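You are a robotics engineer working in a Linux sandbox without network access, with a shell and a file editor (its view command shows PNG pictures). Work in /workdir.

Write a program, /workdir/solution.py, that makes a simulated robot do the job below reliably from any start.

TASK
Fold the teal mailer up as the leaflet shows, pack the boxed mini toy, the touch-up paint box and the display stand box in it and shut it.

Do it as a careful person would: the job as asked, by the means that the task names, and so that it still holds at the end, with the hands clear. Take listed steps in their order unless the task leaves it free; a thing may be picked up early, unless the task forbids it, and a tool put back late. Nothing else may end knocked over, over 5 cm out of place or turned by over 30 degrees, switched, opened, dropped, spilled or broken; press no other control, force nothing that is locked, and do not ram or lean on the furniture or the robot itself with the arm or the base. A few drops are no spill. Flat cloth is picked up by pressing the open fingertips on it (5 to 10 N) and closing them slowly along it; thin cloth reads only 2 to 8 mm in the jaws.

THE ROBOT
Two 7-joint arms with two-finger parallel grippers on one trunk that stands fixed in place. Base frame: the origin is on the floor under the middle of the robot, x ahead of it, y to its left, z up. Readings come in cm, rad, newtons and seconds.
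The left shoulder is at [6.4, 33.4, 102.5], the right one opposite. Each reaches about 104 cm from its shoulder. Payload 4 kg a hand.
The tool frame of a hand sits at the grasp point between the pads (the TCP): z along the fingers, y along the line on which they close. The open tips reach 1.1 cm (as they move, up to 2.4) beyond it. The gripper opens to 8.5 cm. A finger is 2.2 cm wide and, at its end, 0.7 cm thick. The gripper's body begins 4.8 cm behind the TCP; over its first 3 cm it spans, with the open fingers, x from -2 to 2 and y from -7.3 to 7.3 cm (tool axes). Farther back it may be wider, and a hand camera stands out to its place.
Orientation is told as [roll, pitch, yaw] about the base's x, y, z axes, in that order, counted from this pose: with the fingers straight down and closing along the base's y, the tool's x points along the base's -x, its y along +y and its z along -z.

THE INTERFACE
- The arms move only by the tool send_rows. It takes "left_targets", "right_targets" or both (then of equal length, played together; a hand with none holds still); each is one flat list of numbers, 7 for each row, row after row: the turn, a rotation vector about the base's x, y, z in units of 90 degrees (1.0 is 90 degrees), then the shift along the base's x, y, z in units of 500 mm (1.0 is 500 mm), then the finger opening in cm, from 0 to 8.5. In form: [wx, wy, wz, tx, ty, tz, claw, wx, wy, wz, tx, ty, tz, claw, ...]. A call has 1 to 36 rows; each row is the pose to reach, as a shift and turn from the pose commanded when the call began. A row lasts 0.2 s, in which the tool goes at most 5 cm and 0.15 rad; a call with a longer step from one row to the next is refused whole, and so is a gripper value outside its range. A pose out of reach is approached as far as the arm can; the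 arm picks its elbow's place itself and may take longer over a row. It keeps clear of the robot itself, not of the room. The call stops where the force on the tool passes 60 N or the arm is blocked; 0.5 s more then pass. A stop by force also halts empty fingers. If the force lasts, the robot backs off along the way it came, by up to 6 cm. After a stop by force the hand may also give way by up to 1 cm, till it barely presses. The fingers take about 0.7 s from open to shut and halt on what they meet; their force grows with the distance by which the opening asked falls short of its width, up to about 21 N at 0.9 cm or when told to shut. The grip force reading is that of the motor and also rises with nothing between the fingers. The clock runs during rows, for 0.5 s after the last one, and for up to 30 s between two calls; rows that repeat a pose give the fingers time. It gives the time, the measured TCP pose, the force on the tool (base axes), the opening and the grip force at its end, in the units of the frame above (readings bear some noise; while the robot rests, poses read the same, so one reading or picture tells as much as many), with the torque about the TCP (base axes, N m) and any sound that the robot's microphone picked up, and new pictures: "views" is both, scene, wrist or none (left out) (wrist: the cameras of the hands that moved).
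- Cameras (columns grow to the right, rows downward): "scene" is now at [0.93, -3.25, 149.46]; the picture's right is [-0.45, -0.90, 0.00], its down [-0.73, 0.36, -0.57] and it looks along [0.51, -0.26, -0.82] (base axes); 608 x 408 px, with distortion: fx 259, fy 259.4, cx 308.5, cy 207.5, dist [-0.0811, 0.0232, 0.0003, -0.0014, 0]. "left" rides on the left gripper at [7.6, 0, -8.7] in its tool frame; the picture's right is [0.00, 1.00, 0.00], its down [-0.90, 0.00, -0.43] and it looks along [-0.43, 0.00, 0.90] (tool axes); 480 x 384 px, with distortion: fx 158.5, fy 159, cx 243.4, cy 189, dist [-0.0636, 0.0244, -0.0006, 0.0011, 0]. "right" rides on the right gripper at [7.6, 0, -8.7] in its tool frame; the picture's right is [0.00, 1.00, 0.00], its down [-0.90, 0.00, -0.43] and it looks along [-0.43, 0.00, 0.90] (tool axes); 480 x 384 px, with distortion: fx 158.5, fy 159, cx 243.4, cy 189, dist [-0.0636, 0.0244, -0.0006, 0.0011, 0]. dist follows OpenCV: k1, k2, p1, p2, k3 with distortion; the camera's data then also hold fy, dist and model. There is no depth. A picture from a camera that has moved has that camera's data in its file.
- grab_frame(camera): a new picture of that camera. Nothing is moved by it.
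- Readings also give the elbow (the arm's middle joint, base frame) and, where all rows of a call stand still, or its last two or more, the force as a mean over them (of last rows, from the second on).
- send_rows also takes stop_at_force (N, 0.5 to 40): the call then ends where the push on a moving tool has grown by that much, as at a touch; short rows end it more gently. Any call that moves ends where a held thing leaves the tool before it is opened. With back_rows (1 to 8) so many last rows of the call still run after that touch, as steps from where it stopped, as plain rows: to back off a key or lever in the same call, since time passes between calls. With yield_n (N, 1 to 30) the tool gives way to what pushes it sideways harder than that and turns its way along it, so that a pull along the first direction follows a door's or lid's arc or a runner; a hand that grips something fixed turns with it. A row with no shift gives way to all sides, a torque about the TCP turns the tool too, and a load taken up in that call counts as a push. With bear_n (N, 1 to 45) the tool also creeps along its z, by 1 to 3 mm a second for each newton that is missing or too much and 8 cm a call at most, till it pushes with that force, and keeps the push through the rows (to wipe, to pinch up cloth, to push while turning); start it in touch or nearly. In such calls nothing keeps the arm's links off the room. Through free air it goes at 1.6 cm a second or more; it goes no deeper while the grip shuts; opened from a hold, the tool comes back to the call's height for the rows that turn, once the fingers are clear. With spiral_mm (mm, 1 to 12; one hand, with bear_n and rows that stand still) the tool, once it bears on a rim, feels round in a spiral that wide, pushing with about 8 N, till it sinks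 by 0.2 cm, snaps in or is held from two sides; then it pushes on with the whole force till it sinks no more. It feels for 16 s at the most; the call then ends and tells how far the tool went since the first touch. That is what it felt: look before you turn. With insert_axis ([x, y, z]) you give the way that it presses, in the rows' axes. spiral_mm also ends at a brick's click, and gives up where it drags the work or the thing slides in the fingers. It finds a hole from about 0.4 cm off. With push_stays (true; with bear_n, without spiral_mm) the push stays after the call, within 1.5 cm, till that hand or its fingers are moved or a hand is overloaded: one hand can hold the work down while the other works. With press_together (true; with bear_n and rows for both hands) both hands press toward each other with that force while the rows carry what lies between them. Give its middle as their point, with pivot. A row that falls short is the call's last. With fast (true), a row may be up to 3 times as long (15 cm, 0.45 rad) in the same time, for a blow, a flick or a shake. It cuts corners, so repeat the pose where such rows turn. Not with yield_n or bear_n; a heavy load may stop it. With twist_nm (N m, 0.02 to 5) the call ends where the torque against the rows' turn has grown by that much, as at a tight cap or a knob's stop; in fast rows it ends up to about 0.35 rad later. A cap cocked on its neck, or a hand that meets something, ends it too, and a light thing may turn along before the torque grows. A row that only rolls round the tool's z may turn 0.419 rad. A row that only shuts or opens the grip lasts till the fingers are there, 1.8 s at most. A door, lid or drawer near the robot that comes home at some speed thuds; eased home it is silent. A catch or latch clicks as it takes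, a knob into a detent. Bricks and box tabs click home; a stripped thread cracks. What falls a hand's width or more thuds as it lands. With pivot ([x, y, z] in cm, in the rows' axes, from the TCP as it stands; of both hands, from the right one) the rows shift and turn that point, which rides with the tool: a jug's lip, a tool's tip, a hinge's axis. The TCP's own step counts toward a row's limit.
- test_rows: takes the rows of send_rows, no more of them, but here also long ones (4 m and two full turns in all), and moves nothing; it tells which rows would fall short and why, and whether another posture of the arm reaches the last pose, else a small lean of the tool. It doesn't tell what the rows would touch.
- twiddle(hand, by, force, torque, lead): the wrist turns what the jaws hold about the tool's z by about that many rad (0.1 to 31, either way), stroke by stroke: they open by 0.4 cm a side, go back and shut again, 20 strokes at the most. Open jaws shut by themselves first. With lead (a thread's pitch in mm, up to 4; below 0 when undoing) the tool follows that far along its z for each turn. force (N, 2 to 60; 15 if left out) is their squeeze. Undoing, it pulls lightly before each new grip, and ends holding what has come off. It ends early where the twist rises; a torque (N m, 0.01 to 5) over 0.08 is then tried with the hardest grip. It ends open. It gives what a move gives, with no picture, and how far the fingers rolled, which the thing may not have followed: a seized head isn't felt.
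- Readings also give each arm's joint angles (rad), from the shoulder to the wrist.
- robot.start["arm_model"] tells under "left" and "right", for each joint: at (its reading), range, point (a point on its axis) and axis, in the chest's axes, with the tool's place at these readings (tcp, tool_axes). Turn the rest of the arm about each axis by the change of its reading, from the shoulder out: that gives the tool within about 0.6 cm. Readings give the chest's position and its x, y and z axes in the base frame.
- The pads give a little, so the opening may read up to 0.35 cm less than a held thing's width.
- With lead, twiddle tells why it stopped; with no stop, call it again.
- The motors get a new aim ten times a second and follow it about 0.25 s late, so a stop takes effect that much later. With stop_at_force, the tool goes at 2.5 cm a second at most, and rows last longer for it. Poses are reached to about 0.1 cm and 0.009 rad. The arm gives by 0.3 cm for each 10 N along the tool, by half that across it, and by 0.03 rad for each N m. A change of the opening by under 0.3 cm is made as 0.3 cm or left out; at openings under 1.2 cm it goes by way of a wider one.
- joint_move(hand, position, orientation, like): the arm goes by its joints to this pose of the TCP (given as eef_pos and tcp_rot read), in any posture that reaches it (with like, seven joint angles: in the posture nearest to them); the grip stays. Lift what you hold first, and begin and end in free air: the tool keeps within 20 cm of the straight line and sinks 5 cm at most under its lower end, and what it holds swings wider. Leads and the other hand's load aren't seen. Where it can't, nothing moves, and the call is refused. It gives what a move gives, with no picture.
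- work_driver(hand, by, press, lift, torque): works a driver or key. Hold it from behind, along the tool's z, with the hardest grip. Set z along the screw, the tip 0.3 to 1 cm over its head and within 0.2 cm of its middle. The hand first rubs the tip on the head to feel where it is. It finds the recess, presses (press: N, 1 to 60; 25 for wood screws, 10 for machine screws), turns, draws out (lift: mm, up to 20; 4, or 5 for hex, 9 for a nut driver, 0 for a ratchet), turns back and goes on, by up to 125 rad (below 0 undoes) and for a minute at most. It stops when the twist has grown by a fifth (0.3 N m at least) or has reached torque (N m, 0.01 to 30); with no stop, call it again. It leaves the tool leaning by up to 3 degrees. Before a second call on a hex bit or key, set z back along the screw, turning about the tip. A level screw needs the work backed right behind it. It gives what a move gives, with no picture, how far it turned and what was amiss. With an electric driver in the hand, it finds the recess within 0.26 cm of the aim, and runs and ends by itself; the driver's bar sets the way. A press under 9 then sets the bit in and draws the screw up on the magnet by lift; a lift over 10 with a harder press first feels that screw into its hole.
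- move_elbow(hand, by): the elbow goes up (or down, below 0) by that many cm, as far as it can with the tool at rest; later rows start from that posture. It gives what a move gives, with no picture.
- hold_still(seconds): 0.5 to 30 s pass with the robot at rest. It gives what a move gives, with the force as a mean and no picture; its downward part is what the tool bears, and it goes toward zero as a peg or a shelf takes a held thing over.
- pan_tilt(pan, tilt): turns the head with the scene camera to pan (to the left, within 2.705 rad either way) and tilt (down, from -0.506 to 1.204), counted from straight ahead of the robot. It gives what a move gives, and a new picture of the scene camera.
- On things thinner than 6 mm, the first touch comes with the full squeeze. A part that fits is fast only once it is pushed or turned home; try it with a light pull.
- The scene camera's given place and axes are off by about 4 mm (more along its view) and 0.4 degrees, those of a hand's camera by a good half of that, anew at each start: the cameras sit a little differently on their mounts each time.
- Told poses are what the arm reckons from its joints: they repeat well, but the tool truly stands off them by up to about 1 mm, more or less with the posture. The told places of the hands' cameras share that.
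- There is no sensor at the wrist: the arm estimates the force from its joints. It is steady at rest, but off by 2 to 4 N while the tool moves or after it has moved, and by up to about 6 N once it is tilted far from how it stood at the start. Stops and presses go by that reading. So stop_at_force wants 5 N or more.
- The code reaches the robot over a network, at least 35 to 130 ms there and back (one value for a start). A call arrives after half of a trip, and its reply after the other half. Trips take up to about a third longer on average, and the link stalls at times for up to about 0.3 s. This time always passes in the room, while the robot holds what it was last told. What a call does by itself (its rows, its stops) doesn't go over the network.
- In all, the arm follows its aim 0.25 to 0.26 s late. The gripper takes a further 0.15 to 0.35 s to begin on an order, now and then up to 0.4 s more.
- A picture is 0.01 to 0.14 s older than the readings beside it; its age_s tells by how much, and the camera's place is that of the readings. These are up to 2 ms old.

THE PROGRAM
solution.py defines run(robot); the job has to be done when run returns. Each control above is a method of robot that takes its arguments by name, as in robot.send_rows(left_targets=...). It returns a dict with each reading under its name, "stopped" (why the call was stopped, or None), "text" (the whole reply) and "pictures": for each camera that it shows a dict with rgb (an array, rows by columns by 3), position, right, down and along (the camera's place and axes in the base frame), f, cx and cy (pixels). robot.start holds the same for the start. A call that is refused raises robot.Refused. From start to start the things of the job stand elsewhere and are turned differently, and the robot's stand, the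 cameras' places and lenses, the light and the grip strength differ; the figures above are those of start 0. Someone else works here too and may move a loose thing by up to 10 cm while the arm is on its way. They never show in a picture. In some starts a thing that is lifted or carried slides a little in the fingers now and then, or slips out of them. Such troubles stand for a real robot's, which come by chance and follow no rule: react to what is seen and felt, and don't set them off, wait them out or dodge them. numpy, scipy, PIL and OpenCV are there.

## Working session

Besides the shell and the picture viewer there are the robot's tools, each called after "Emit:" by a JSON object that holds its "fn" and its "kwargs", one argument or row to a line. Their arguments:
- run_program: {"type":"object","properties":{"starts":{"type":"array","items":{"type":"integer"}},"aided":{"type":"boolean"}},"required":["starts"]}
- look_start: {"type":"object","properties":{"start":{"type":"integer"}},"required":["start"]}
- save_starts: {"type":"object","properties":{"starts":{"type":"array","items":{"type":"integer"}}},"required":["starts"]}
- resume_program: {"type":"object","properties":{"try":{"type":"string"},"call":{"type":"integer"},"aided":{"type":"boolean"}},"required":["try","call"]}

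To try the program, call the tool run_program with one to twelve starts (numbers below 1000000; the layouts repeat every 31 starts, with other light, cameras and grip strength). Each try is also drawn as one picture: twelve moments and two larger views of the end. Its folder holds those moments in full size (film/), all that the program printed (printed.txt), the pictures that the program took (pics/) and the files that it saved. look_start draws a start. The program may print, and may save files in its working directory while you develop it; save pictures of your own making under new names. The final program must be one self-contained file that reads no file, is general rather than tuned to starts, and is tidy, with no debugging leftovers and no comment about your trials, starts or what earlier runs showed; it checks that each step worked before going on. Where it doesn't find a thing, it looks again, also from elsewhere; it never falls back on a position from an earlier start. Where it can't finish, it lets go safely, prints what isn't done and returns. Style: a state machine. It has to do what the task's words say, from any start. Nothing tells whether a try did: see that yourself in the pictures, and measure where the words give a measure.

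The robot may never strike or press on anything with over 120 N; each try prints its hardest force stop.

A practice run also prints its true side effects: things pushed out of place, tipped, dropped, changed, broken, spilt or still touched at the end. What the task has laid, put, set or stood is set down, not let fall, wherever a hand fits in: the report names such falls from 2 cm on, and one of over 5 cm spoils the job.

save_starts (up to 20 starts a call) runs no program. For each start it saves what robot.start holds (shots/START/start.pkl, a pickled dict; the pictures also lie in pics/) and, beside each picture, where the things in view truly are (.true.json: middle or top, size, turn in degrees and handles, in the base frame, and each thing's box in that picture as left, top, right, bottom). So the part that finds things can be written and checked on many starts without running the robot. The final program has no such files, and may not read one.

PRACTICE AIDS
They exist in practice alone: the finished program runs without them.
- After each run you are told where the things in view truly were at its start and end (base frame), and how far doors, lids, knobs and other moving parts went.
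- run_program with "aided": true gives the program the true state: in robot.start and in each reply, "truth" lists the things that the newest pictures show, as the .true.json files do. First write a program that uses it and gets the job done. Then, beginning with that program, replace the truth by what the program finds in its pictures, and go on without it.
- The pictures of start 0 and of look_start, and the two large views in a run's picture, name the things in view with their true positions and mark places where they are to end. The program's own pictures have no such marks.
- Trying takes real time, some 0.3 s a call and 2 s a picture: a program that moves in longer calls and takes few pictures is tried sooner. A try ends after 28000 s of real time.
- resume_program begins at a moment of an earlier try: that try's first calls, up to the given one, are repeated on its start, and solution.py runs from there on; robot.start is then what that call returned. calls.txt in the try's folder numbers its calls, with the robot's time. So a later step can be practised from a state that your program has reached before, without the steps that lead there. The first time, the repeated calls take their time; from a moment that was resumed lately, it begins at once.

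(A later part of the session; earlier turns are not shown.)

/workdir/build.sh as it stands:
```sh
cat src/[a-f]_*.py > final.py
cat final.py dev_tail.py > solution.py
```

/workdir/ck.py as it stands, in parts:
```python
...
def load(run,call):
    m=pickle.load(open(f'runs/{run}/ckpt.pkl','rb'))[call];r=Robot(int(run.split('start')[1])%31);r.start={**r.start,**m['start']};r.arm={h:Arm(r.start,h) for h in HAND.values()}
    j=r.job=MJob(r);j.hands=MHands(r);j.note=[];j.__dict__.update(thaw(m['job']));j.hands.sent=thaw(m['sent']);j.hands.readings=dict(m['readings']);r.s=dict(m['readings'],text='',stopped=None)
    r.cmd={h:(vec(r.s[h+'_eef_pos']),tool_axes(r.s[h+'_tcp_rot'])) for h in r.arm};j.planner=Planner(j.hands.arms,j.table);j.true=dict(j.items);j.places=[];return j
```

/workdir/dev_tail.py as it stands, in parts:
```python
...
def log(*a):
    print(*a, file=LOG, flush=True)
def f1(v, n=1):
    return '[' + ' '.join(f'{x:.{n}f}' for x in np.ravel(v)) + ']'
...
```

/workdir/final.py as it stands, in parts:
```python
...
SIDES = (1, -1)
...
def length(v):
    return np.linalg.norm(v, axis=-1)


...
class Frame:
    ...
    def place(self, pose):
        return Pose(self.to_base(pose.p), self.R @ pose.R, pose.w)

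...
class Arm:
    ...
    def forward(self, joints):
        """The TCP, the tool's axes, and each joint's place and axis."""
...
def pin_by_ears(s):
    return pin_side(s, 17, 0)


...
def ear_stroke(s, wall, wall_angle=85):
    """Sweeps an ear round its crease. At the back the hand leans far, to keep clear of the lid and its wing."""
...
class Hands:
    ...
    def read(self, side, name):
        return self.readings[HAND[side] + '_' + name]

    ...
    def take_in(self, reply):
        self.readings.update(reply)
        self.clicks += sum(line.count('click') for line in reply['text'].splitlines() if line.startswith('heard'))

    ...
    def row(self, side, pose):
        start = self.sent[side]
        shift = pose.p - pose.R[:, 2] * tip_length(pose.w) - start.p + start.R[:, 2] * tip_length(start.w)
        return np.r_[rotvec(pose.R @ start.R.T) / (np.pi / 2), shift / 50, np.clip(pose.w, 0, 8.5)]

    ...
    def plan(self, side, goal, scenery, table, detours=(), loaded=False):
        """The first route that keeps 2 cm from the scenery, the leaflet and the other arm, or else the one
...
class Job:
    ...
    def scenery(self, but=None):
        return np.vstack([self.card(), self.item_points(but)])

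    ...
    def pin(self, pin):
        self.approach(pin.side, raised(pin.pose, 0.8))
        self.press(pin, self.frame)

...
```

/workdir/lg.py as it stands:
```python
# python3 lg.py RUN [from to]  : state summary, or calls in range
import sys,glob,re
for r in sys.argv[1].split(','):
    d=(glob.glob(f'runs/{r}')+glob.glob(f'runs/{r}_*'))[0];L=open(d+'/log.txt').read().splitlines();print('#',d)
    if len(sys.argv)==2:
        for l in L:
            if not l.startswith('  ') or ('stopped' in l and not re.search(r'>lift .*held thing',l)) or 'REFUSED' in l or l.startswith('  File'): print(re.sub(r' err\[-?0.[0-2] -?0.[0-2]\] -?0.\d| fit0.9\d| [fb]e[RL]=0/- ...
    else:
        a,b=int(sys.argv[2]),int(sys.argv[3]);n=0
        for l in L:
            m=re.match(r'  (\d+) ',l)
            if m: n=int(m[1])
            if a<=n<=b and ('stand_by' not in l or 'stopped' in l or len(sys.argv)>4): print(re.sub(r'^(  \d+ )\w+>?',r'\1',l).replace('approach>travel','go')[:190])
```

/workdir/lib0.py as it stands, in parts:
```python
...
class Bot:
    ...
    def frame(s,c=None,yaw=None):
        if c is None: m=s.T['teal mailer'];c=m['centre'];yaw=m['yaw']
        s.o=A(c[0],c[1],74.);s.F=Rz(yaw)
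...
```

```bash
cd /workdir && python3 lg.py 058_start42 310 334; python3 lg.py 058_start42 52 112 | grep -v ">go \|lift"; python3 lg.py 058_start42 385 404
```

```text
# runs/058_start42
  310 set_in>lift r3 p[-1.2 0.5 10.0] F[1 -0 -1] w0.00
== pack 285-310 t737 M(47.2 -29.3 -79) err[-0.1 0.2] -0.4 wR=1/0 wL=12/10 mini[-0.5 1.3]-14 stand@[4.8 0.5 1.1]6 paint@[-5.0 0.4 1.2]-2
  315 set_in>pick>travel r33 p[1.3 18.3 6.5] F[2 -1 -0] w6.46
  317 set_in>pick r8 p[0.6 18.4 1.3] F[1 -0 -1] w6.46
  318 set_in>pick>clasp>grip r5 p[0.5 18.4 1.2] F[1 -1 -1] w6.08
  319 set_in>pick>clasp>grip r5 p[0.6 18.4 1.3] F[1 -1 -0] w5.76
  320 set_in>pick>clasp>grip r5 p[0.6 18.4 1.2] F[1 -1 -0] w5.47
  321 set_in>pick>clasp>grip r5 p[0.5 18.4 1.2] F[1 -1 -1] w5.09
  322 set_in>pick>clasp>grip r5 p[0.5 18.4 1.2] F[1 -0 -1] w4.77
  323 set_in>pick>clasp>grip r5 p[0.6 18.4 1.3] F[1 -0 -1] w4.48
  324 set_in>pick>clasp>grip r5 p[0.6 18.4 1.2] F[1 -0 -1] w4.19
  325 set_in>pick r4 p[0.6 18.4 4.5] F[1 0 -1] w4.19
  326 set_in>carry>travel r24 p[16.0 -1.1 4.5] F[1 -1 -1] w4.19
  328 set_in r14 p[-0.1 0.1 4.0] F[1 0 -1] w4.19
  329 set_in>put_down r5 p[-0.1 -0.0 1.8] F[0 -1 -1] w4.19 stopped in row 5 (right hand): the force on the tool passed its limit at 60 N (the readings are from after the stop); the commanded
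  330 set_in>put_down>grip r5 p[-0.0 -0.0 1.8] F[1 0 1] w4.67
  331 set_in>put_down r4 p[-0.1 -0.0 4.7] F[1 0 -2] w4.67
  332 set_in>lift r2 p[0.0 0.0 10.0] F[-0 -1 -1] w4.67
== pack 310-332 t782 M(47.2 -29.2 -80) err[-0.1 0.2] -0.6 wR=1/0 wL=13/10 paint@[-5.0 0.4 1.2]-2 stand@[4.8 0.5 1.1]6 mini@[-0.2 0.1 1.6]0
== pack 332-336 t787 M(47.2 -29.2 -80) err[-0.1 0.2] -0.5 wR=1/0 wL=13/10 mini@[-0.2 0.1 1.6]0 paint@[-5.0 0.4 1.2]-2 stand@[4.8 0.5 1.1]6
# runs/058_start42
  56 pin>press r2 p[3.1 2.9 0.9] F[1 -0 13] w8.06
  57 drag r15 p[4.0 1.6 0.9] F[2 1 1] w8.03 stopped in row 4 (right hand): the held thing left the tool; the commanded pose is now the measured one
  58 drag r12 p[7.9 -4.7 0.8] F[1 6 12] w8.19
== overhang 52-65 t152 M(38.3 -49.0 -84) err[-0.1 0.1] 0.4
  70 pin>press r2 p[3.1 3.0 0.9] F[2 0 12] w8.19
  71 drag r5 p[2.3 2.4 0.9] F[4 1 1] w7.97 stopped in row 5 (right hand): the held thing left the tool; the commanded pose is now the measured one
  72 drag r1 p[2.2 2.3 0.9] F[4 1 12] w8.19
== overhang 65-78 t170 M(38.3 -49.0 -83) err[-0.0 0.1] 0.5
  82 pin>press l4 p[-3.9 10.3 0.4] F[-7 -2 18] w0.00
  84 stroke r24 p[5.0 -1.2 15.4] F[1 -3 -1] w0.00
  85 stroke>wait r0 p[5.1 -1.3 15.4] F[2 -3 -1] w0.00 l0 p[-3.9 10.3 0.4] F[-3 -0 17] w0.00
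  86 stroke r14 p[5.0 -16.2 5.4] F[1 0 -1] w0.00 Q[-1.9 0.5 -0.6 2.5 -0.8 0.2 2.2]
  90 look>settle l9 p[-2.8 3.8 0.9] F[1 -0 4] w0.00
== back crease 78-96 t214 M(38.0 -48.7 -83) err[-0.1 0.1] 0.6 back=29/29
  100 pin>press l4 p[-2.9 3.7 0.9] F[-6 -1 16] w0.00
  102 stroke r24 p[3.5 -3.0 2.4] F[2 -5 3] w0.00
  103 stroke>wait r0 p[3.5 -2.9 2.4] F[2 -4 2] w0.00 l0 p[-2.9 4.7 0.9] F[-0 7 14] w0.00
  104 stroke r8 p[3.9 -11.8 7.4] F[1 0 -2] w0.00 Q[-1.7 0.4 -0.5 2.5 -0.9 0.3 2.2]
== front wall 96-110 t249 M(39.9 -49.0 -73) err[-0.0 0.1] 0.4 front=75/71 back=28/28
  111 make_room>carry_mailer>make_way r10 p[7.6 -19.0 27.0] F[1 -1 -1] w0.00
# runs/058_start42
  386 go>make_way l28 p[-66.2 -1.9 27.0] F[2 -0 0] w0.00 Q[1.0 0.1 1.2 1.9 3.1 -1.3 -2.1]
  387 go>make_way>unwind r0 p[14.5 -16.4 17.1] F[-0 -0 -0] w0.00 l0 p[-66.2 -1.9 27.0] F[-0 0 0] w0.00
  388 go l32 p[-10.2 -2.0 10.1] F[-1 -0 -0] w3.01
  390 go l17 p[-10.2 -2.0 7.0] F[0 0 0] w3.01
  391  l5 p[-10.1 -1.9 5.4] F[-2 -1 10] w3.07
  392 tuck>go r33 p[3.0 8.7 25.1] F[0 -1 -2] w6.05
  393 tuck r24 p[3.0 -1.2 10.4] F[0 7 16] w5.70
  394 tuck r10 p[3.0 -2.5 8.3] F[2 -4 20] w6.75
  395 tuck r10 p[3.0 -5.4 5.9] F[1 3 4] w8.16
  396 tuck>wait r0 p[3.0 -5.4 5.9] F[1 3 4] w8.16 l0 p[-10.1 -2.0 5.4] F[-0 -1 9] w3.14
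  397 lift r3 p[3.0 -5.6 14.0] F[-0 0 -2] w8.03
  398 lift l3 p[-10.3 -2.0 12.1] F[1 1 -2] w3.01
== shut 385-404 t990 M(46.0 -30.0 -92) err[0.0 -0.0] 0.3 lid=90/88 flap=90/92
real 1433 s
```

```bash
cd /workdir && for r in runs/058_start{44,36,26,27,28,29,30,39} runs/057_start{0,12,20,22,23,24,25}; do echo $(basename $r) $(grep "^== flap" $r/log.txt | tail -1 | grep -o "M([^)]*)") $(grep "shut>tuck [rl]" $r/log.txt | sed 's/.*p\[/p[/' | cut -d w -f1) $(grep "^== shut" $r/log.txt | head -1| grep -o "M([^)]*)\|lid=[^ ]*"); done; python3 lg.py 058_start44,058_start36,058_start26,058_start30 | grep -i -B1 -A1 "trouble\|!!\|not \|slipped" | cut -c1-200
```

```text
058_start44 M(53.1 -5.6 -73) p[2.9 -2.4 9.3] F[-3 -2 4] p[3.0 -2.7 7.3] F[-1 -0 6] p[3.0 -5.7 5.7] F[-0 4 6] M(53.1 -5.6 -73) lid=90/90
058_start36 M(54.5 -10.9 -75) p[3.0 -2.4 9.2] F[-1 -1 2] p[3.1 -2.7 7.3] F[-2 0 4] p[3.1 -5.7 5.6] F[-0 3 2] M(54.5 -11.1 -75) lid=90/91
058_start26 M(55.3 -7.8 -75) p[3.0 -2.3 9.3] F[-1 -1 6] p[3.0 -2.8 7.6] F[0 -3 8] p[3.0 -5.7 5.7] F[-1 2 4] M(55.1 -7.9 -75) lid=90/90
058_start27 M(54.4 0.9 -73) p[-2.9 -2.5 9.4] F[1 -3 5] p[-3.0 -2.9 7.3] F[-2 -2 3] p[-2.9 -5.9 5.6] F[1 -1 -0] M(54.3 0.9 -73) lid=90/91
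058_start28 M(53.9 -5.5 -76) p[2.9 -1.9 9.5] F[-1 4 4] p[2.9 -2.7 7.7] F[-1 -3 9] p[2.9 -5.5 5.8] F[-4 4 2] M(53.8 -5.6 -76) lid=90/89
058_start29 M(52.6 -5.1 -74) p[2.9 -2.3 9.4] F[1 -0 5] p[2.9 -2.8 7.3] F[-0 -3 8] p[3.0 -5.7 5.6] F[-0 3 6] M(52.7 -5.1 -73) lid=91/91
058_start30 M(53.1 -5.0 -74) p[3.0 -2.2 9.5] F[2 -3 5] p[3.0 -2.7 7.6] F[1 -4 6] p[3.0 -5.6 5.7] F[2 3 4] M(53.0 -5.0 -74) lid=90/90
058_start39 M(53.8 -2.8 -82) p[3.0 -2.2 9.4] F[-1 -3 4] p[3.0 -2.7 7.5] F[2 -5 8] p[3.0 -5.5 5.8] F[-1 2 5] M(53.7 -2.8 -83) lid=90/89
057_start0 M(53.1 -16.5 -75) p[2.9 -2.4 9.2] F[-1 -2 4] p[2.9 -2.7 7.3] F[-1 2 2] p[2.9 -5.6 5.5] F[-0 2 2] M(53.2 -16.6 -75) lid=90/91
057_start12 M(47.0 -42.1 -96) p[3.0 -2.1 9.2] F[2 0 4] p[3.0 -2.6 7.2] F[1 -0 5] p[3.0 -5.6 5.7] F[1 6 3] M(47.1 -42.1 -97) lid=90/90
057_start20 M(54.6 1.4 -76) p[-3.0 -2.3 9.4] F[-1 -2 5] p[-3.0 -2.8 7.4] F[0 -2 5] p[-3.1 -5.6 5.7] F[-1 2 4] M(54.5 1.5 -76) lid=90/90
057_start22 M(55.1 3.4 -80) p[-3.0 -2.3 9.4] F[2 -4 3] p[-3.0 -2.7 7.3] F[-3 -5 0] p[-3.0 -5.6 5.7] F[-0 -2 3] M(55.0 3.5 -80) lid=90/90
057_start23 M(51.9 -11.1 -76) p[2.8 -2.2 9.3] F[-1 1 6] p[2.9 -2.7 7.5] F[2 -2 9] p[2.9 -5.5 5.7] F[1 4 5] M(51.8 -11.2 -76) lid=90/91
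057_start24 M(53.3 -10.1 -74) p[2.9 -2.3 9.3] F[-3 -1 3] p[3.0 -2.7 7.3] F[-2 0 3] p[3.0 -5.7 5.6] F[-2 3 1] M(53.4 -10.1 -74) lid=90/90
057_start25 M(53.1 -5.5 -75) p[3.0 -2.0 9.4] F[0 2 3] p[3.0 -2.7 7.6] F[1 -5 7] p[3.0 -5.7 5.6] F[-0 1 2] M(52.9 -5.5 -77) lid=90/91
== survey 0-8 M(56.8 -7.7 -44) mini[-0.1 -0.2]1 paint[0.7 -0.0]-2 stand[0.0 0.1]-7
!! clear the way 10 Trouble('the display stand box is not where it seemed to be')
== clear the way 8-10 M(56.8 -7.7 -44) mini[-0.1 -0.2]1 paint[0.7 -0.0]-2 stand[0.1 -0.0]0
== clear the way 17-28 M(56.8 -7.7 -44) mini[-0.0 -0.2]-0 paint[0.3 0.2]6 stand[0.8 -0.2]-71
!! clear the way 30 Trouble('the display stand box is not where it seemed to be')
== clear the way 28-30 M(56.8 -7.7 -44) mini[-0.0 -0.2]-0 paint[0.3 0.2]6 stand[-0.1 -0.1]0
--
== clear the way 8-19 M(57.6 -13.7 -84) mini[-0.1 -0.0]2 paint[0.3 -0.0]-0 stand[-0.1 0.2]2
!! clear the way 30 Trouble('the item has slipped in the fingers')
== clear the way 19-30 M(57.6 -13.7 -84) mini[-0.1 -0.0]2 stand[-0.1 0.2]2
--
== survey 0-9 M(56.1 -16.9 -29) mini[-0.0 -0.1]-1 paint[0.6 -0.3]-0 stand[0.2 -0.0]1
!! clear the way 29 Trouble('the boxed mini toy is not in the fingers')
== clear the way 9-29 M(56.1 -16.9 -29) paint[0.6 -0.3]-0 stand[0.2 -0.0]1 mini[-6.1 -2.4]5
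!! clear the way 38 Trouble('the boxed mini toy is not where it seemed to be')
== clear the way 36-38 M(56.2 -16.9 -29) paint[0.6 -0.3]-0 stand[0.2 -0.0]1 mini[-0.0 0.1]1
--
== side walls 193-222 M(53.8 -3.9 -71) err[-0.0 0.1] 1.2 wR=2/0 wL=1/1
!! pack 227 Trouble('the display stand box is not where it seemed to be')
== pack 222-227 M(53.8 -3.9 -71) err[0.0 0.1] 1.2 wR=2/0 wL=1/1 mini[-0.1 -0.1]2 paint[0.3 0.0]-1 stand[-0.0 -0.2]1
```

```bash
cd /workdir && sed -n 70,140p dev_tail.py; cat res.py; cat x3.py | head -30; python3 lg.py 058_start19 | cut -c1-200 | head -24
```

```text
def freeze(x):
    if isinstance(x, Frame): return ('#F', x.x, x.y, x.yaw)
    if isinstance(x, Table): return ('#T', freeze(x.__dict__))
    if isinstance(x, Pose): return ('#P', [freeze(v) for v in x])
    if isinstance(x, Found): return ('#I', [freeze(v) for v in x])
    if isinstance(x, Counter): return ('#C', dict(x))
    if isinstance(x, dict): return {k: freeze(v) for k, v in x.items()}
    if isinstance(x, list): return [freeze(v) for v in x]
    if isinstance(x, tuple): return tuple(freeze(v) for v in x)
    return x
def thaw(x):
    if isinstance(x, tuple) and x and isinstance(x[0], str) and x[0].startswith('#'):
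        if x[0] == '#F': return Frame(*x[1:])
        if x[0] == '#C': return Counter(x[1])
        if x[0] == '#T':
            t = Table.__new__(Table); t.__dict__ = thaw(x[1]); return t
        return {'#P': Pose, '#I': Found}[x[0]](*thaw(x[1]))
    if isinstance(x, dict): return {k: thaw(v) for k, v in x.items()}
    if isinstance(x, list): return [thaw(v) for v in x]
    if isinstance(x, tuple): return tuple(thaw(v) for v in x)
    return x
def tr(job, spy, tag='', keys=(), s=None):
    n = spy.n; get = lambda k: spy.truth.get('teal mailer ' + TRUE[k]) or spy.truth.get('teal mailer tuck flap' * (k == 'flap')) or {'n': -1}
    for c in CAMERAS:
        spy.grab_frame(camera=c)
        if all(get(k)['n'] > n for k in keys): break
    g = lambda k: get(k)['now'] if get(k)['n'] > n else np.nan
    m = spy.truth['teal mailer']; fr = Frame(*m['centre'][:2], m['yaw'])
    o = f'{tag:8s} {spy.n} d{f1(job.frame.from_base(fr.origin)[:2])}{wrap(fr.yaw - job.frame.yaw):.1f} ' + ' '.join(f'{short(k)}={g(k):.1f}' for k in keys)
    if m['tilt']: o += f" tilt{m['tilt']}"
    if s:
        a = np.cumsum([g((k, s)) for k in SHUT_SIDE]); tip = vec(9.3, .125) + sum(l * vec(cos(x), sin(x)) for l, x in zip((6.35, .65, 6.22), a))
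        h = job.hands; o += f" tip{f1(tip, 2)} F{f1(h.force(s) @ job.frame.R, 0)} w{h.read(s, 'gripper_width'):.2f} clicks{h.clicks}"
    print(o); log(o)
class Halt(BaseException): pass
def run(robot):
    memory = pickle.loads(base64.b64decode(RESUME)) if RESUME else None
    spy = Spy(robot, memory['n'] if memory else 0)
    if memory: spy.start = memory['start']
    job = spy.job = Job(spy); first = {k: v for k, v in spy.start.items() if k not in ('pictures', 'truth')}; saved = {}; t0 = time.time()
    if memory:
        job.__dict__.update(thaw(memory['job'])); job.tries[job.state] -= 1
        job.hands.sent, job.hands.readings, job.hands.clicks = thaw(memory['sent']), memory['readings'], memory['clicks']
        job.planner = Planner(job.hands.arms, job.table)
    if 'experiment' in globals():
        spy.n = AT_CALL; job.hands.readings = dict(robot.start)
        job.hands.sent = {s: job.hands.measured(s, (lambda w: 0 if w < 1.1 else min(w, 8.5))(job.hands.read(s, 'gripper_width'))) for s in SIDES}
        try: experiment(job, spy)
        except Exception: print(traceback.format_exc()[-700:])
        if not globals().get('GO_ON'): return
    if memory and job.state == 'ears': job.look()
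    trail = []
    def wrapper(name, f):
        def wrapped():
            saved[spy.n] = saved.get(spy.n) or dict(n=spy.n, start=first, sent=freeze(job.hands.sent), clicks=job.hands.clicks,
                readings={k: v for k, v in job.hands.readings.items() if k not in ('pictures', 'truth')},
                job=freeze({k: v for k, v in job.__dict__.items() if k not in ('robot', 'hands', 'states', 'planner', 'seen')}))
            pickle.dump(saved, open('ckpt.pkl', 'wb'))
            if name == STOP_AT: raise Halt
            n = spy.n
            try:
                return f()
            except Exception as e:
                log('!!', name, spy.n, repr(e)); raise
            finally:
                if spy.n > n:
                    log(f'== {name} {n}-{spy.n} t{spy.t:.0f}', report(job, spy)); trail.append(f'{name[:6]}{n}')
        return wrapped
    job.states = {k: wrapper(k, f) for k, f in job.states.items()}
    try:
        job.run()
# python3 res.py RUN CALL [STOP_STATE|x:FILE] : builds solution.py for resume;  python3 res.py - [STOP] plain dev build
import sys,glob,pickle,base64,os
os.system('sh build.sh');s=open('solution.py').read();h=''
if sys.argv[1]!='-':
    d=(glob.glob(f'runs/{sys.argv[1]}')+glob.glob(f'runs/{sys.argv[1]}_*'))[0];c=pickle.load(open(glob.glob(d+'/**/ckpt.pkl',recursive=True)[0],'rb'));n=int(sys.argv[2]);m=c[max(k for k in c if k<=n)]
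    h=f"RESUME={base64.b64encode(pickle.dumps(m))!r}\nAT_CALL={n}\n";print(d,m['n'],m['job']['state']);rest=sys.argv[3:]
else: rest=sys.argv[2:]
for a in rest:
    h+=open(a[2:]).read()+'\n' if a.startswith('x:') else f'STOP_AT={a!r}\n'
open('solution.py','w').write(s.replace('#HOOK',h))
def experiment(job, spy):
    for s, how in ((1, 'edge'), (-1, 'flat')):
        K = [(k, s) for k in SHUT_SIDE]
        T = lambda tag: tr(job, spy, tag, K, s)
        if how == 'edge':
            P = lambda z, x=8.85: on_side_top(s, z)._replace(p=on_side_top(s, z).p + ((x - 9.15) * s, 2, 0))
            job.approach(s, P(8), False); job.go(s, [P(6.0)], .5); T('e6.0')
            job.hands.wait(3); T('3s'); job.hands.wait(6); T('9s')
            job.go(s, [P(5.3)], .5); T('e5.3'); job.hands.wait(3); T('3s'); job.hands.wait(6); T('9s')
        else:
            P = lambda z, x: lowest_edge_at((x * s, 0, z), UPRIGHT_GRIP)
            job.approach(s, P(8, 8.3), False); job.go(s, [P(6.0, 8.3)], .5); T('f6.0')
            job.hands.wait(3); T('3s'); job.hands.wait(6); T('9s')
            job.go(s, [P(5.3, 8.3)], .5); T('f5.3'); job.hands.wait(3); T('3s'); job.hands.wait(6); T('9s')
        job.lift(s, 12); T('up'); job.stand_by([s])
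    # deliberate drop into the box, to learn what the report says of it
    name = 'boxed mini toy'
    grasp = job.planner.packing_grasp(job.items[name], job.frame, job.scenery(name))[1]; s = grasp.side
    job.pick(name, grasp); job.carry(job.frame.place(in_mailer(16 * s, 4.5, y=-1)))
    w = job.hands.sent[s].w
    job.go(s, [in_mailer(x, 8.9, w) for x in (15 * s, 5 * s)], 2); job.hands.grip(s, 6.5); job.carried = None
    job.lift(s, 14); job.look()
# runs/058_start19
== survey 0-9 M(51.9 31.5 -16) mini[0.1 -0.1]-0 paint[0.4 0.2]-2 stand[0.5 0.3]-2
== clear the way 9-28 M(51.9 31.5 -16) paint[0.4 0.2]-2 stand[0.5 0.3]-2 mini[0.1 0.0]-0
!! clear the way 31 Trouble('the display stand box is gone')
== clear the way 28-31 M(51.9 31.5 -16) paint[0.4 0.2]-2 mini[0.1 0.0]-0
!! clear the way 47 Trouble('the display stand box is gone')
== clear the way 41-47 M(51.8 31.5 -16) paint[0.4 0.2]-2 mini[0.2 0.1]-2
!! clear the way 60 Trouble('the display stand box is gone')
== clear the way 54-60 M(51.8 31.5 -16) paint[0.4 0.2]-2 mini[0.2 0.0]-1
!! clear the way 76 Trouble('the display stand box is gone')
== clear the way 70-76 M(51.8 31.5 -16) paint[0.5 0.2]-2 mini[0.2 0.1]-1
!! clear the way 89 Trouble('the display stand box is gone')
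== clear the way 83-89 M(51.9 31.5 -16) paint[0.4 0.2]-2 mini[0.1 0.0]-1
   REFUSED recover>look>stand_by>travel>make_way>unwind it found no way there; nothing moved
!! clear the way 106 Trouble('the display stand box is gone')
== clear the way 98-106 M(51.9 31.5 -16) paint[0.5 0.2]0 mini[0.1 0.0]1
== clear the way 113-135 M(51.8 31.5 -16) mini[0.2 0.0]-1 stand[0.5 0.2]-0 paint[0.5 0.1]4
!! clear the way 138 Trouble('the display stand box is gone')
== clear the way 135-138 M(51.8 31.5 -16) mini[0.2 0.0]-1 paint[0.5 0.1]4
!! clear the way 151 Trouble('the display stand box is gone')
== clear the way 145-151 M(51.8 31.5 -16) mini[0.1 0.0]-2 paint[1.0 0.2]-0
== clear the way 158-161 M(51.8 31.5 -16) mini[0.1 0.0]-2 paint[1.0 0.2]1 stand[0.5 0.3]-2
== overhang 161-172 M(59.7 24.8 -13)
== back crease 172-190 M(59.5 24.7 -12) back=29/29
```

View /workdir/runs/058_start19/film.png

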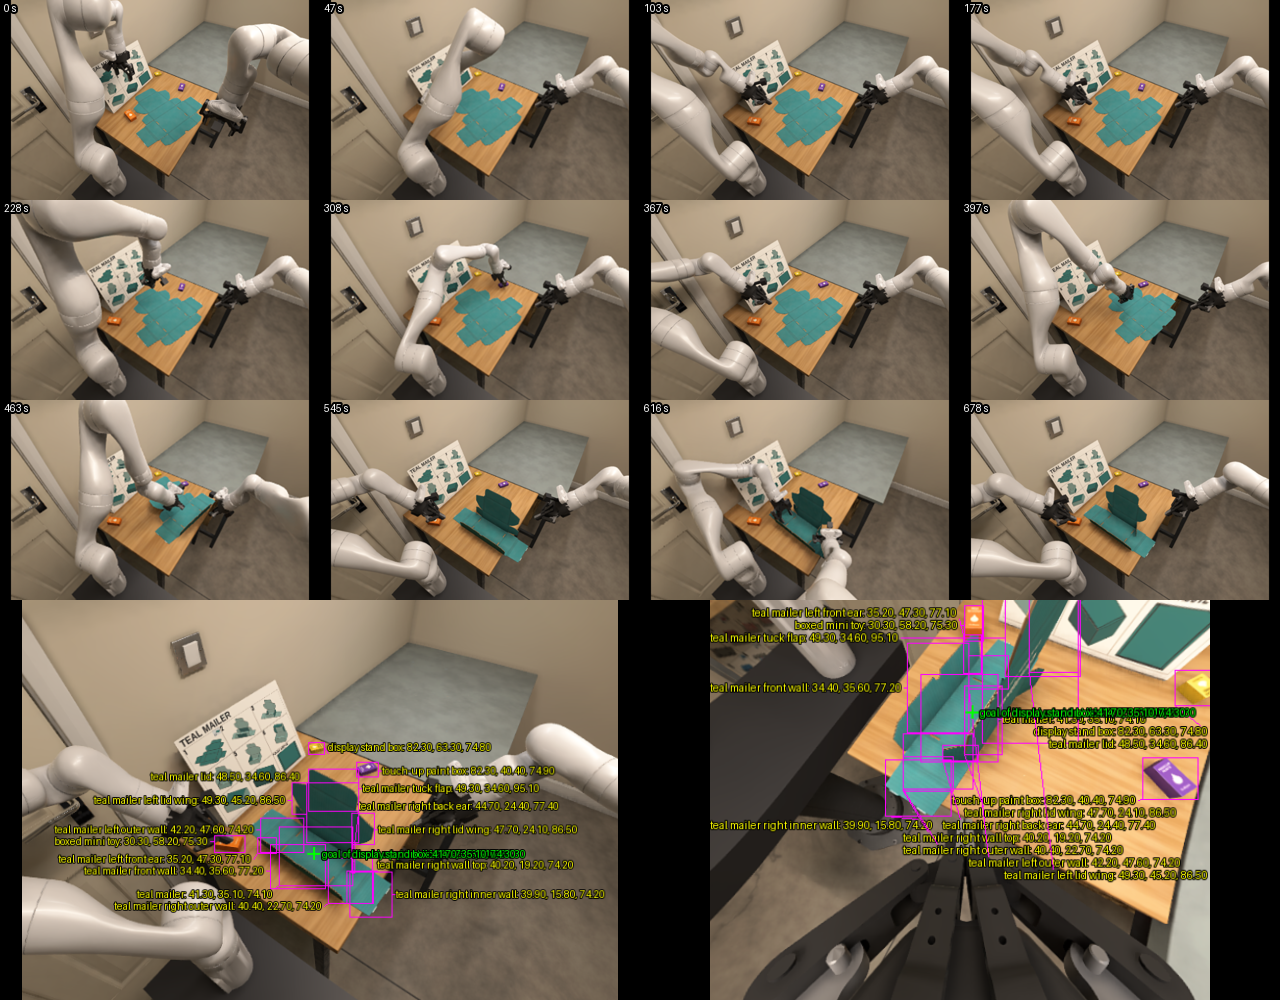

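```bash
cd /workdir && sed -n 140,160p dev_tail.py; ls runs/058_start19 | head -20; python3 lg.py 058_start19 | cut -c1-150 | sed -n 25,44p; cat pn.py | head -20; cat ck.py
```

```text
        job.run()
    except Halt:
        pass
    except Exception:
        print(traceback.format_exc()[-700:]); log(traceback.format_exc())
    pickle.dump(JOINTS, open('joints.pkl', 'wb'))
    log('real %.0f s' % (time.time() - t0))
calls.txt
ckpt.pkl
film
film.png
joints.pkl
log.txt
pics
printed.txt
solution.py
== front wall 190-204 M(59.5 24.8 -12) front=87/83 back=28/29
== back wall 204-232 M(42.7 28.3 -93) front=88/83 back=86/87
== back wall 232-247 M(42.7 28.3 -93) front=86/82 back=91/91
!! ears 253 Trouble('a hand fell short of its goal')
== ears 247-253 M(42.7 28.3 -93) tilt1 front=86/82 back=91/91 beR=-30/89 feL=-10/-1
  256 recover>look>stand_by>travel l17 p[-15.5 -0.3 1.0] F[-2 0 1] w6.47 stopped in row 3 (left hand): the arm was blocked (upper arm on something out
  257 ears>pin>approach>travel l4 p[-15.4 -0.4 0.9] F[-2 -1 2] w6.47 stopped in row 2 (left hand): the arm was blocked (upper arm on something outside
!! ears 257 Trouble('stopped in row 2 (left hand): the arm was blocked (upper arm on something outside)
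== ears 256-257 M(42.7 28.3 -93) err[2.5 0.1] 0.7 front=86 back=91 beR=-30/77 feL=-10/-1
  260 recover>look>stand_by>travel l15 p[-15.4 -0.4 0.9] F[-3 -2 2] w6.47 stopped in row 2 (left hand): the arm was blocked (upper arm on something ou
  261 ears>pin>approach>travel l4 p[-15.3 -0.5 0.9] F[-3 -1 1] w6.47 stopped in row 1 (left hand): the arm was blocked (upper arm on something outside
!! ears 261 Trouble('stopped in row 1 (left hand): the arm was blocked (upper arm on something outside)
== ears 260-261 M(42.7 28.3 -93) err[3.1 0.5] 2.7 front=86 back=91 beR=-30/81 feL=-10/-1
  262 recover>let_go>grip r6 p[10.1 2.0 4.0] F[-0 -1 -0] w6.25 Q[1.7 1.0 0.8 2.0 -3.1 0.3 2.2] stopped in row 1 (left hand): the arm was blocked (uppe
  263 recover>look>stand_by>travel l15 p[-15.1 -0.5 0.8] F[-4 -1 1] w6.47 stopped in row 1 (left hand): the arm was blocked (upper arm on something ou
  264 ears>pin>approach>travel l4 p[-15.1 -0.5 0.9] F[-4 -1 1] w6.47 stopped in row 2 (left hand): the arm was blocked (upper arm on something outside
!! ears 264 Trouble('stopped in row 2 (left hand): the arm was blocked (upper arm on something outside)
== ears 263-264 M(42.7 28.3 -93) err[3.2 0.6] 2.7 front=86 back=91 beR=-30/84
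  265 recover>let_go>grip r6 p[10.2 1.8 4.2] F[-1 -2 -0] w7.35 Q[1.7 1.0 0.8 2.0 -3.1 0.3 2.2] stopped in row 1 (left hand): the arm was blocked (uppe
  266 recover>look>stand_by>travel l15 p[-15.0 -0.5 0.9] F[-3 -1 1] w6.47 stopped in row 1 (left hand): the arm was blocked (upper arm on something ou
# python3 pn.py RUN:CALL ... [z= c=] -> v.png  (pictures by call number)
import sys,os
from PIL import Image
def picname(run,n):
    G=[int(l.split()[0]) for l in open(f'runs/{run}/calls.txt') if 'grab_frame' in l];P=sorted((f[:-4] for f in os.listdir(f'runs/{run}/pics') if f.endswith('.png') and not f.startswith('000')),key=lambda f:int(f.split('_')[0]))
    return dict(zip(G[-len(P):],P))[n]
if __name__=='__main__':
    a=[x.split(':') for x in sys.argv[1:] if '=' not in x];o=dict(x.split('=') for x in sys.argv[1:] if '=' in x);z=float(o.get('z',1))
    N=[(r,picname(r,int(n))) for r,n in a];print(N);ims=[Image.open(f'runs/{r}/pics/{n}.png') for r,n in N]
    if 'c' in o: ims=[m.crop(eval(o['c'])) for m in ims]
    ims=[m.resize((int(m.width*z),int(m.height*z)),Image.LANCZOS) for m in ims];n=int(o.get('n',2 if len(ims)==4 else 3));w=max(m.width for m in ims);h=max(m.height for m in ims)
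    out=Image.new('RGB',(w*min(n,len(ims)),h*(-(-len(ims)//n))))
    for i,m in enumerate(ims): out.paste(m,(w*(i%n),h*(i//n)))
    out.save('v.png')
# helpers: load(run, call) -> Job at a checkpoint, on the kinematic mock
exec(open('mock2.py').read().split("if __name__")[0])
_t=open('dev_tail.py').read();exec(_t[_t.index('def thaw'):_t.index('def tr(')])
def load(run,call):
    m=pickle.load(open(f'runs/{run}/ckpt.pkl','rb'))[call];r=Robot(int(run.split('start')[1])%31);r.start={**r.start,**m['start']};r.arm={h:Arm(r.start,h) for h in HAND.values()}
    j=r.job=MJob(r);j.hands=MHands(r);j.note=[];j.__dict__.update(thaw(m['job']));j.hands.sent=thaw(m['sent']);j.hands.readings=dict(m['readings']);r.s=dict(m['readings'],text='',stopped=None)
    r.cmd={h:(vec(r.s[h+'_eef_pos']),tool_axes(r.s[h+'_tcp_rot'])) for h in r.arm};j.planner=Planner(j.hands.arms,j.table);j.true=dict(j.items);j.places=[];return j
```

```bash
cd /workdir && cat > tmp/el.py <<'E'
exec(open('ck.py').read())
import re
run=sys.argv[1];j=load(run,list(pickle.load(open(f'runs/{run}/ckpt.pkl','rb')))[2]);J=pickle.load(open(f'runs/{run}/joints.pkl','rb'))
W={int(m[1]):m[2] for m in (re.match(r'  (\d+) (\S+)',l) for l in open(f'runs/{run}/log.txt')) if m}
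last=None
for n,h,q in J:
    if h=='left' and int(sys.argv[2])<=n<=int(sys.argv[3]):
        pl=j.hands.arms[-1].forward(q)[2];e=pl[3]
        if last is None or length(e-last)>5: print(n,W[n][-38:],'elbow',e.round(),'wrist',pl[5].round(),'q',q);last=e
print(j.table.frame.origin,j.table.leaflet_foot)
E
python3 tmp/el.py 058_start19 0 34;python3 tmp/el.py 058_start19 200 258; python3 lg.py 058_start19 247 256 all; python3 pn.py 058_start19:30 058_start19:31 z=1.2
```

```text
4 survey>look>stand_by>travel elbow [ 12.  45. 142.] wrist [ 27.  63. 121.] q [-1.1  0.3 -0.2  2.  -0.6  1.   1.5]
10 ar_the_way>shift_item>park>pick>travel elbow [ 27.  26. 138.] wrist [ 35.  40. 111.] q [ 0.3  0.6  0.8  2.3 -0.4  0.2 -0.6]
12 clear_the_way>shift_item>park>pick elbow [ 32.  31. 135.] wrist [ 36.  42. 106.] q [ 0.1  0.7  0.5  2.3 -0.4 -0.  -0.6]
22 clear_the_way>shift_item>park>put_down elbow [ 36.  29. 132.] wrist [ 36.  47. 106.] q [ 0.2  0.8  0.9  2.3 -0.6  0.3 -0.9]
25 clear_the_way>look>stand_by>travel elbow [ 12.  47. 142.] wrist [ 24.  64. 117.] q [-1.1  0.4 -0.1  2.1 -0.7  1.   2.4]
29 clear_the_way>shift_item>fetch>travel elbow [ 44.  34. 121.] wrist [64. 44. 99.] q [-0.   1.1  0.3  1.3 -1.6 -0.3  1. ]
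33 recover>let_go elbow [ 41.  31. 125.] wrist [ 61.  41. 103.] q [ 0.1  1.   0.4  1.5 -1.5 -0.3  0.8]
[23.4 15.3 74. ] 48.69240807880101
201 front_wall>look>stand_by>travel elbow [  7.  70. 123.] wrist [ 36.  61. 117.] q [-1.5  1.1 -1.5  1.9  0.6  0.9  0.9]
206 mailer>hold_front_wall>approach>travel elbow [ 34.  38. 133.] wrist [ 55.  19. 119.] q [-0.1  0.8 -0.7  1.5  0.6  1.1 -0.5]
211 back_wall>make_room>carry_mailer elbow [ 27.  52. 134.] wrist [ 37.  32. 112.] q [-0.7  0.7 -1.   2.2  1.   0.8  0.5]
212 e_room>carry_mailer>release_front_wall elbow [ 22.  52. 137.] wrist [ 37.  32. 117.] q [-0.8  0.6 -1.2  2.2  0.8  0.9  0.7]
213 room>carry_mailer>look>stand_by>travel elbow [-16.  61. 124.] wrist [ 14.  59. 117.] q [-2.2  1.  -1.7  2.3  0.5  0.9  1. ]
218 back_wall>pin>approach>travel elbow [  7.  69. 125.] wrist [ 35.  60. 112.] q [-1.5  1.  -1.3  2.   0.7  0.7  0.9]
220 back_wall>pin>approach>travel elbow [ 11.  71. 121.] wrist [ 35.  60. 104.] q [-1.4  1.1 -1.1  2.   0.9  0.6  0.8]
228 back_wall>look>stand_by>travel elbow [-16.  61. 124.] wrist [ 14.  59. 117.] q [-2.2  1.  -1.7  2.3  0.5  0.9  1. ]
233 back_wall>pin>approach>travel elbow [  7.  69. 125.] wrist [ 35.  60. 112.] q [-1.5  1.  -1.3  2.   0.7  0.8  0.9]
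235 back_wall>pin>approach>travel elbow [ 10.  71. 120.] wrist [ 35.  60. 104.] q [-1.4  1.1 -1.1  2.   0.8  0.6  0.9]
243 back_wall>look>stand_by>travel elbow [-17.  60. 125.] wrist [ 13.  59. 117.] q [-2.2  1.  -1.7  2.3  0.5  0.9  1.1]
248 ears>pin>approach>travel elbow [ 15.  71. 118.] wrist [ 45.  61. 112.] q [-1.3  1.2 -1.4  1.7  0.7  1.3  1.4]
250 ears>pin>approach>travel elbow [ 17.  72. 113.] wrist [ 45.  61. 104.] q [-1.3  1.3 -1.3  1.7  0.8  1.1  1.4]
[23.4 15.3 74. ] 48.69240807880101
# runs/058_start19
  248 pin>go l14 p[-16.0 -0.1 10.0] F[-2 -1 3] w6.47
  250 pin>go l4 p[-16.1 0.0 1.4] F[-1 0 2] w6.47
  251 pin>press l4 p[-16.1 -0.1 0.8] F[-1 -3 31] w6.72
  252 stroke>go r10 p[16.1 11.7 3.2] F[0 -4 0] w0.00 Q[0.2 1.0 -0.3 1.8 -2.0 0.6 2.9]
  253 stroke r23 p[9.9 2.2 3.8] F[-0 -1 1] w0.00 Q[1.6 1.0 0.7 2.0 -3.1 0.3 2.2]
!! ears 253 Trouble('a hand fell short of its goal')
== ears 247-253 t594 M(42.7 28.3 -93) err[0.1 0.0] -0.3 tilt1 front=86/82 back=91/91 beR=-30/89 feL=-10/-1
  254 let_go>grip r6 p[9.9 2.2 3.8] F[-1 -3 1] w2.48 Q[1.7 1.0 0.8 2.0 -3.1 0.3 2.2]
  255 let_go r5 p[9.9 2.2 3.8] F[-1 -2 1] w2.48 Q[1.7 1.0 0.8 2.0 -3.1 0.3 2.2]
  256 look>stand_by>travel l17 p[-15.5 -0.3 1.0] F[-2 0 1] w6.47 stopped in row 3 (left hand): the arm was blocked (upper arm on something outside); the commanded pose is now the measured on
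[('058_start19', '039_left'), ('058_start19', '040_scene')]
```

View /workdir/v.png

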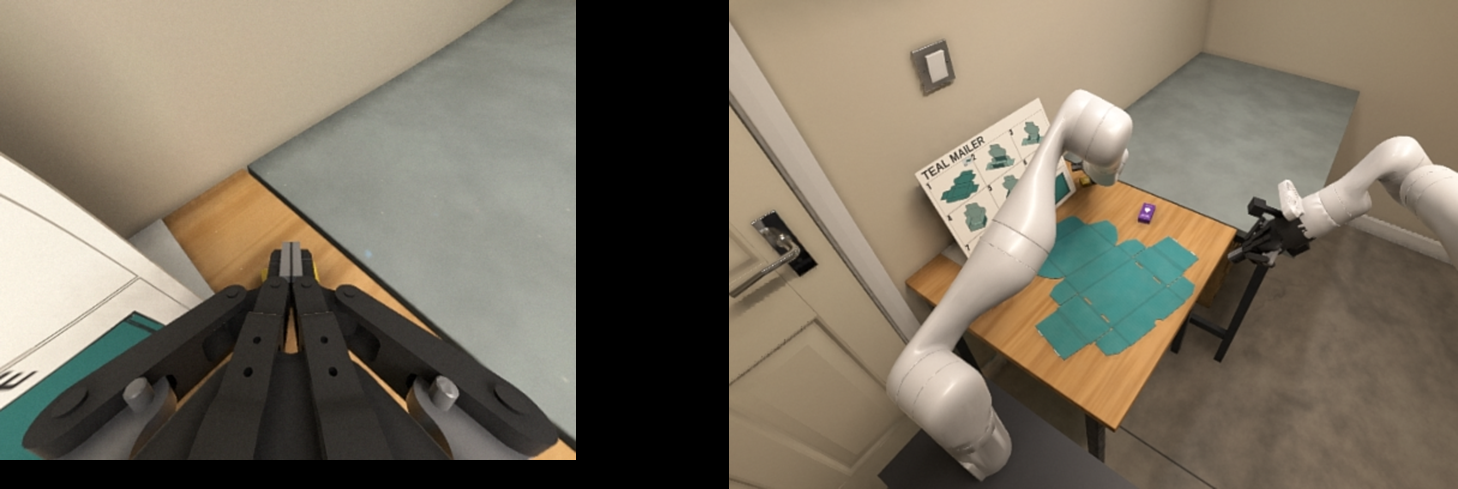

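```bash
cd /workdir && sed -i "s/if h=='left' and/if h==sys.argv[4] and/; s/arms\[-1\]/arms[1 if h=='right' else -1]/" tmp/el.py && python3 tmp/el.py 058_start19 200 256 right; cat > tmp/x.py <<'E'
def experiment(job, spy):
    h = job.hands; R = spy._r
    def show(tag):
        print(tag, *[f1(h.read(s, 'elbow'), 0) + f1(h.read(s, 'joint angles')) for s in SIDES])
    show('start')
    r = R.move_elbow(hand='left', by=30); h.take_in(r); print(r['text'][:200], r['stopped']); show('up')
    job.pin(pin_by_ears(-1)); show('pin')
    st = ear_stroke(1, 'back', 91)
    route = h.plan(1, job.frame.place(st.out[0]), job.scenery(), job.table)
    poses = route[::2] + [job.frame.place(p) for p in st.out + st.back]
    r = R.test_rows(right_targets=np.concatenate([h.row(1, p) for p in poses]).tolist()); print(len(poses), {k: str(v)[:700] for k, v in r.items() if k in ('text', 'stopped') or k not in h.readings})
    st = ear_stroke(1, 'front', 86)
    r = R.test_rows(right_targets=np.concatenate([h.row(1, job.frame.place(p)) for p in st.out]).tolist()); print(r['text'][:500])
E
python3 res.py 058_start19 247 x:tmp/x.py
```

```text
200 front_wall>look>stand_by>travel elbow [ 39. -24. 126.] wrist [ 69. -17. 117.] q [ 0.3  1.   0.1  0.9 -0.7  1.3  1.8]
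205 k_wall>make_room>carry_mailer>make_way elbow [  8. -33. 145.] wrist [ 38. -36. 134.] q [ 0.4  0.   0.5  1.9 -0.   1.2  0.9]
214 room>carry_mailer>look>stand_by>travel elbow [ 34. -21. 132.] wrist [ 60. -11. 117.] q [ 0.4  0.8  0.   1.2 -0.7  1.2  1.9]
222 back_wall>stroke>approach>travel elbow [ 38. -13. 120.] wrist [ 65.  -1. 109.] q [ 0.6  1.1  0.2  0.8 -0.7  1.   1.4]
223 back_wall>stroke elbow [ 30.  -5. 123.] wrist [ 51.  12. 107.] q [ 0.9  1.1  0.2  1.1 -0.7  1.   1.1]
225 back_wall>stroke elbow [ 30. -14. 132.] wrist [ 55.  -1. 120.] q [ 0.7  0.8  0.3  1.2 -0.7  1.   1.3]
229 back_wall>look>stand_by>travel elbow [ 34. -21. 132.] wrist [ 60. -11. 117.] q [ 0.4  0.8  0.   1.2 -0.7  1.2  1.9]
237 back_wall>stroke>approach>travel elbow [ 27. -14. 134.] wrist [ 52.  -1. 120.] q [ 0.7  0.7  0.2  1.3 -0.7  0.9  1.3]
238 back_wall>stroke elbow [ 29.  -5. 124.] wrist [ 50.  12. 107.] q [ 0.9  1.   0.2  1.1 -0.7  0.9  1.1]
240 back_wall>stroke elbow [ 29. -14. 132.] wrist [ 54.  -1. 120.] q [ 0.7  0.8  0.3  1.2 -0.7  1.   1.3]
244 back_wall>look>stand_by>travel elbow [ 34. -22. 132.] wrist [ 60. -11. 117.] q [ 0.4  0.8  0.   1.2 -0.7  1.2  1.9]
252 ears>stroke>approach>travel elbow [ 41. -26. 125.] wrist [ 47. -15.  96.] q [ 0.2  1.  -0.3  1.8 -2.   0.6  2.9]
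253 ears>stroke elbow [  4.   2. 125.] wrist [ 23.   6. 100.] q [ 1.6  1.   0.7  2.  -3.1  0.3  2.2]
[23.4 15.3 74. ] 48.69240807880101
runs/058_start19 247 back wall
```

Emit:
{"fn": "resume_program", "kwargs": {
  "try": "runs/058_start19",
  "call": 247,
  "aided": true
}}

```text
start 19: the program ran to its end; ended at 592 s after 3 calls; force stops 0; side effects: none; picture: runs/059_start19/film.png
truly, at the start (base frame, cm): teal mailer middle [51.7, 31.3, 74.1], turned -16.0 degrees; boxed mini toy middle [38.9, 53.4, 75.3], turned -16.0 degrees; teal mailer inside top [51.8, 31.7, 74.3], turned -16.0 degrees; touch-up paint box middle [79.0, 39.9, 74.9], turned 104.0 degrees; display stand box middle [82.3, 63.3, 74.8], turned -123.0 degrees; mailer leaflet middle [55.6, 71.6, 88.2], turned 1.0 degrees; teal mailer left lid wing middle [46.6, 52.0, 74.1], turned to 0.0 degrees (shut 90.0, open 0.0); light switch rocker middle [50.0, 78.3, 119.3], turned to 7.0 degrees (shut -7.0, open 7.0); teal mailer left back ear middle [42.9, 43.4, 74.1], turned to 0.0 degrees (shut 90.0, open 0.0); teal mailer lid middle [56.7, 49.1, 74.1], turned to -0.0 degrees (shut 90.0, open 0.0); teal mailer tuck flap middle [59.1, 57.5, 74.1], turned to -0.0 degrees (shut 90.0, open 0.0); teal mailer back wall middle [54.2, 40.3, 74.1], turned to -0.0 degrees (shut 90.0, open 0.0); teal mailer left wall top middle [36.3, 35.7, 74.1], turned to 0.0 degrees (shut 90.0, open 0.0); teal mailer left outer wall middle [39.7, 34.7, 74.1], turned to 0.0 degrees (shut 90.0, open 0.0); teal mailer left inner wall middle [33.0, 36.6, 74.1], turned to 0.0 degrees (shut 90.0, open 0.0); teal mailer left front ear middle [37.9, 25.7, 74.1], turned to -0.0 degrees (shut 90.0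, open 0.0)
truly, at the end (base frame, cm): teal mailer middle [39.6, 30.5, 74.2], turned -92.0 degrees; boxed mini toy middle [30.3, 58.2, 75.3], turned 25.0 degrees; teal mailer inside top [40.0, 30.5, 74.3], turned -92.0 degrees; touch-up paint box middle [82.3, 40.4, 74.9], turned 60.0 degrees; display stand box middle [82.3, 63.3, 74.8], turned -123.0 degrees; teal mailer left back ear middle [48.9, 41.9, 75.6], turned to 0.1 degrees (shut 90.0, open 0.0); teal mailer left wall top middle [40.2, 46.5, 74.2], turned to 0.5 degrees (shut 90.0, open 0.0); teal mailer left outer wall middle [40.1, 43.0, 74.1], turned to -0.0 degrees (shut 90.0, open 0.0); teal mailer left inner wall middle [40.4, 49.9, 74.2], turned to 0.1 degrees (shut 90.0, open 0.0); teal mailer left front ear middle [33.1, 42.5, 77.0], turned to -3.8 degrees (shut 90.0, open 0.0); teal mailer left lid wing middle [57.1, 40.4, 80.0], turned to 0.2 degrees (shut 90.0, open 0.0); teal mailer right lid wing middle [56.3, 19.3, 80.0], turned to 0.0 degrees (shut 90.0, open 0.0); teal mailer back wall middle [48.5, 30.2, 75.7], turned to 28.3 degrees (shut 90.0, open 0.0); teal mailer front wall middle [32.7, 30.8, 77.2], turned to 76.8 degrees (shut 90.0, open 0.0); teal mailer lid middle [56.6, 29.9, 79.9], turned to -0.5 degrees (shut 90.0, open 0.0); teal mailer right back ear middle [47.9, 18.4, 75.6], turned to 0.0 degrees (shut 90.0, open 0.0)
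truly, parts that move: teal mailer left lid wing turns from 90 (shut) to 0 (open) degrees: 0 at the start, 0 to 0.2 on the way, 0.2 at the end; light switch rocker turns from -7 (shut) to 7 (open) degrees: 7 at the start, 7 to 7 on the way, 7 at the end; teal mailer left back ear turns from 90 (shut) to 0 (open) degrees: 0 at the start, 0 to 0.1 on the way, 0.1 at the end; teal mailer lid turns from 90 (shut) to 0 (open) degrees: -0 at the start, -0.5 to 0.4 on the way, -0.5 at the end; teal mailer tuck flap turns from 90 (shut) to 0 (open) degrees: -0 at the start, -0 to -0 on the way, 0 at the end; teal mailer back wall turns from 90 (shut) to 0 (open) degrees: -0 at the start, -0 to 67.2 on the way, 28.3 at the end; teal mailer left wall top turns from 90 (shut) to 0 (open) degrees: 0 at the start, 0 to 0.5 on the way, 0.5 at the end; teal mailer left outer wall turns from 90 (shut) to 0 (open) degrees: 0 at the start, 0 to 2.2 on the way, -0 at the end
start [34 -22 132][0.4 0.8 0.0 1.3 -0.7 1.2 1.9] [-17 60 126][-2.2 1.0 -1.7 2.3 0.4 0.9 1.1]
time_s: 588.2
left_eef_pos: [26.54, 45.39, 93.05]
left_tcp_rot: [-0.002, 0.663, 2.323]
left_contact_force: [-1.1, 1.9, 1.7]
left_moment: [-0.34, 0.15, 0.06]
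left_gripper_width: 0.0
left_gripper_force: None
up [34 -22 132][0.4 0.8 0.0 1.3 -0.7 1.2 1.9] [6 43 143][-1.5 0.2 -0.2 2.3 -0.6 1.0 2.5]
Traceback (most recent call last):
  File "solution.py", line 2170, in run
    try: experiment(job, spy)
         ~~~~~~~~~~^^^^^^^^^^
  File "solution.py", line 2052, in experiment
    job.pin(pin_by_ears(-1)); show('pin')
    ~~~~~~~^^^^^^^^^^^^^^^^^
  File "solution.py", line 1603, in pin
    self.approach(pin.side, raised(pin.pose, 0.8))
    ~~~~~~~~~~~~~^^^^^^^^^^^^^^^^^^^^^^^^^^^^^^^^^
  File "solution.py", line 1586, in approach
    self.check_unmoved()
    ~~~~~~~~~~~~~~~~~~^^
  File "solution.py", line 1509, in check_unmoved
    raise Trouble('the mailer has moved')
<run_path>.Trouble: the mailer has moved
```

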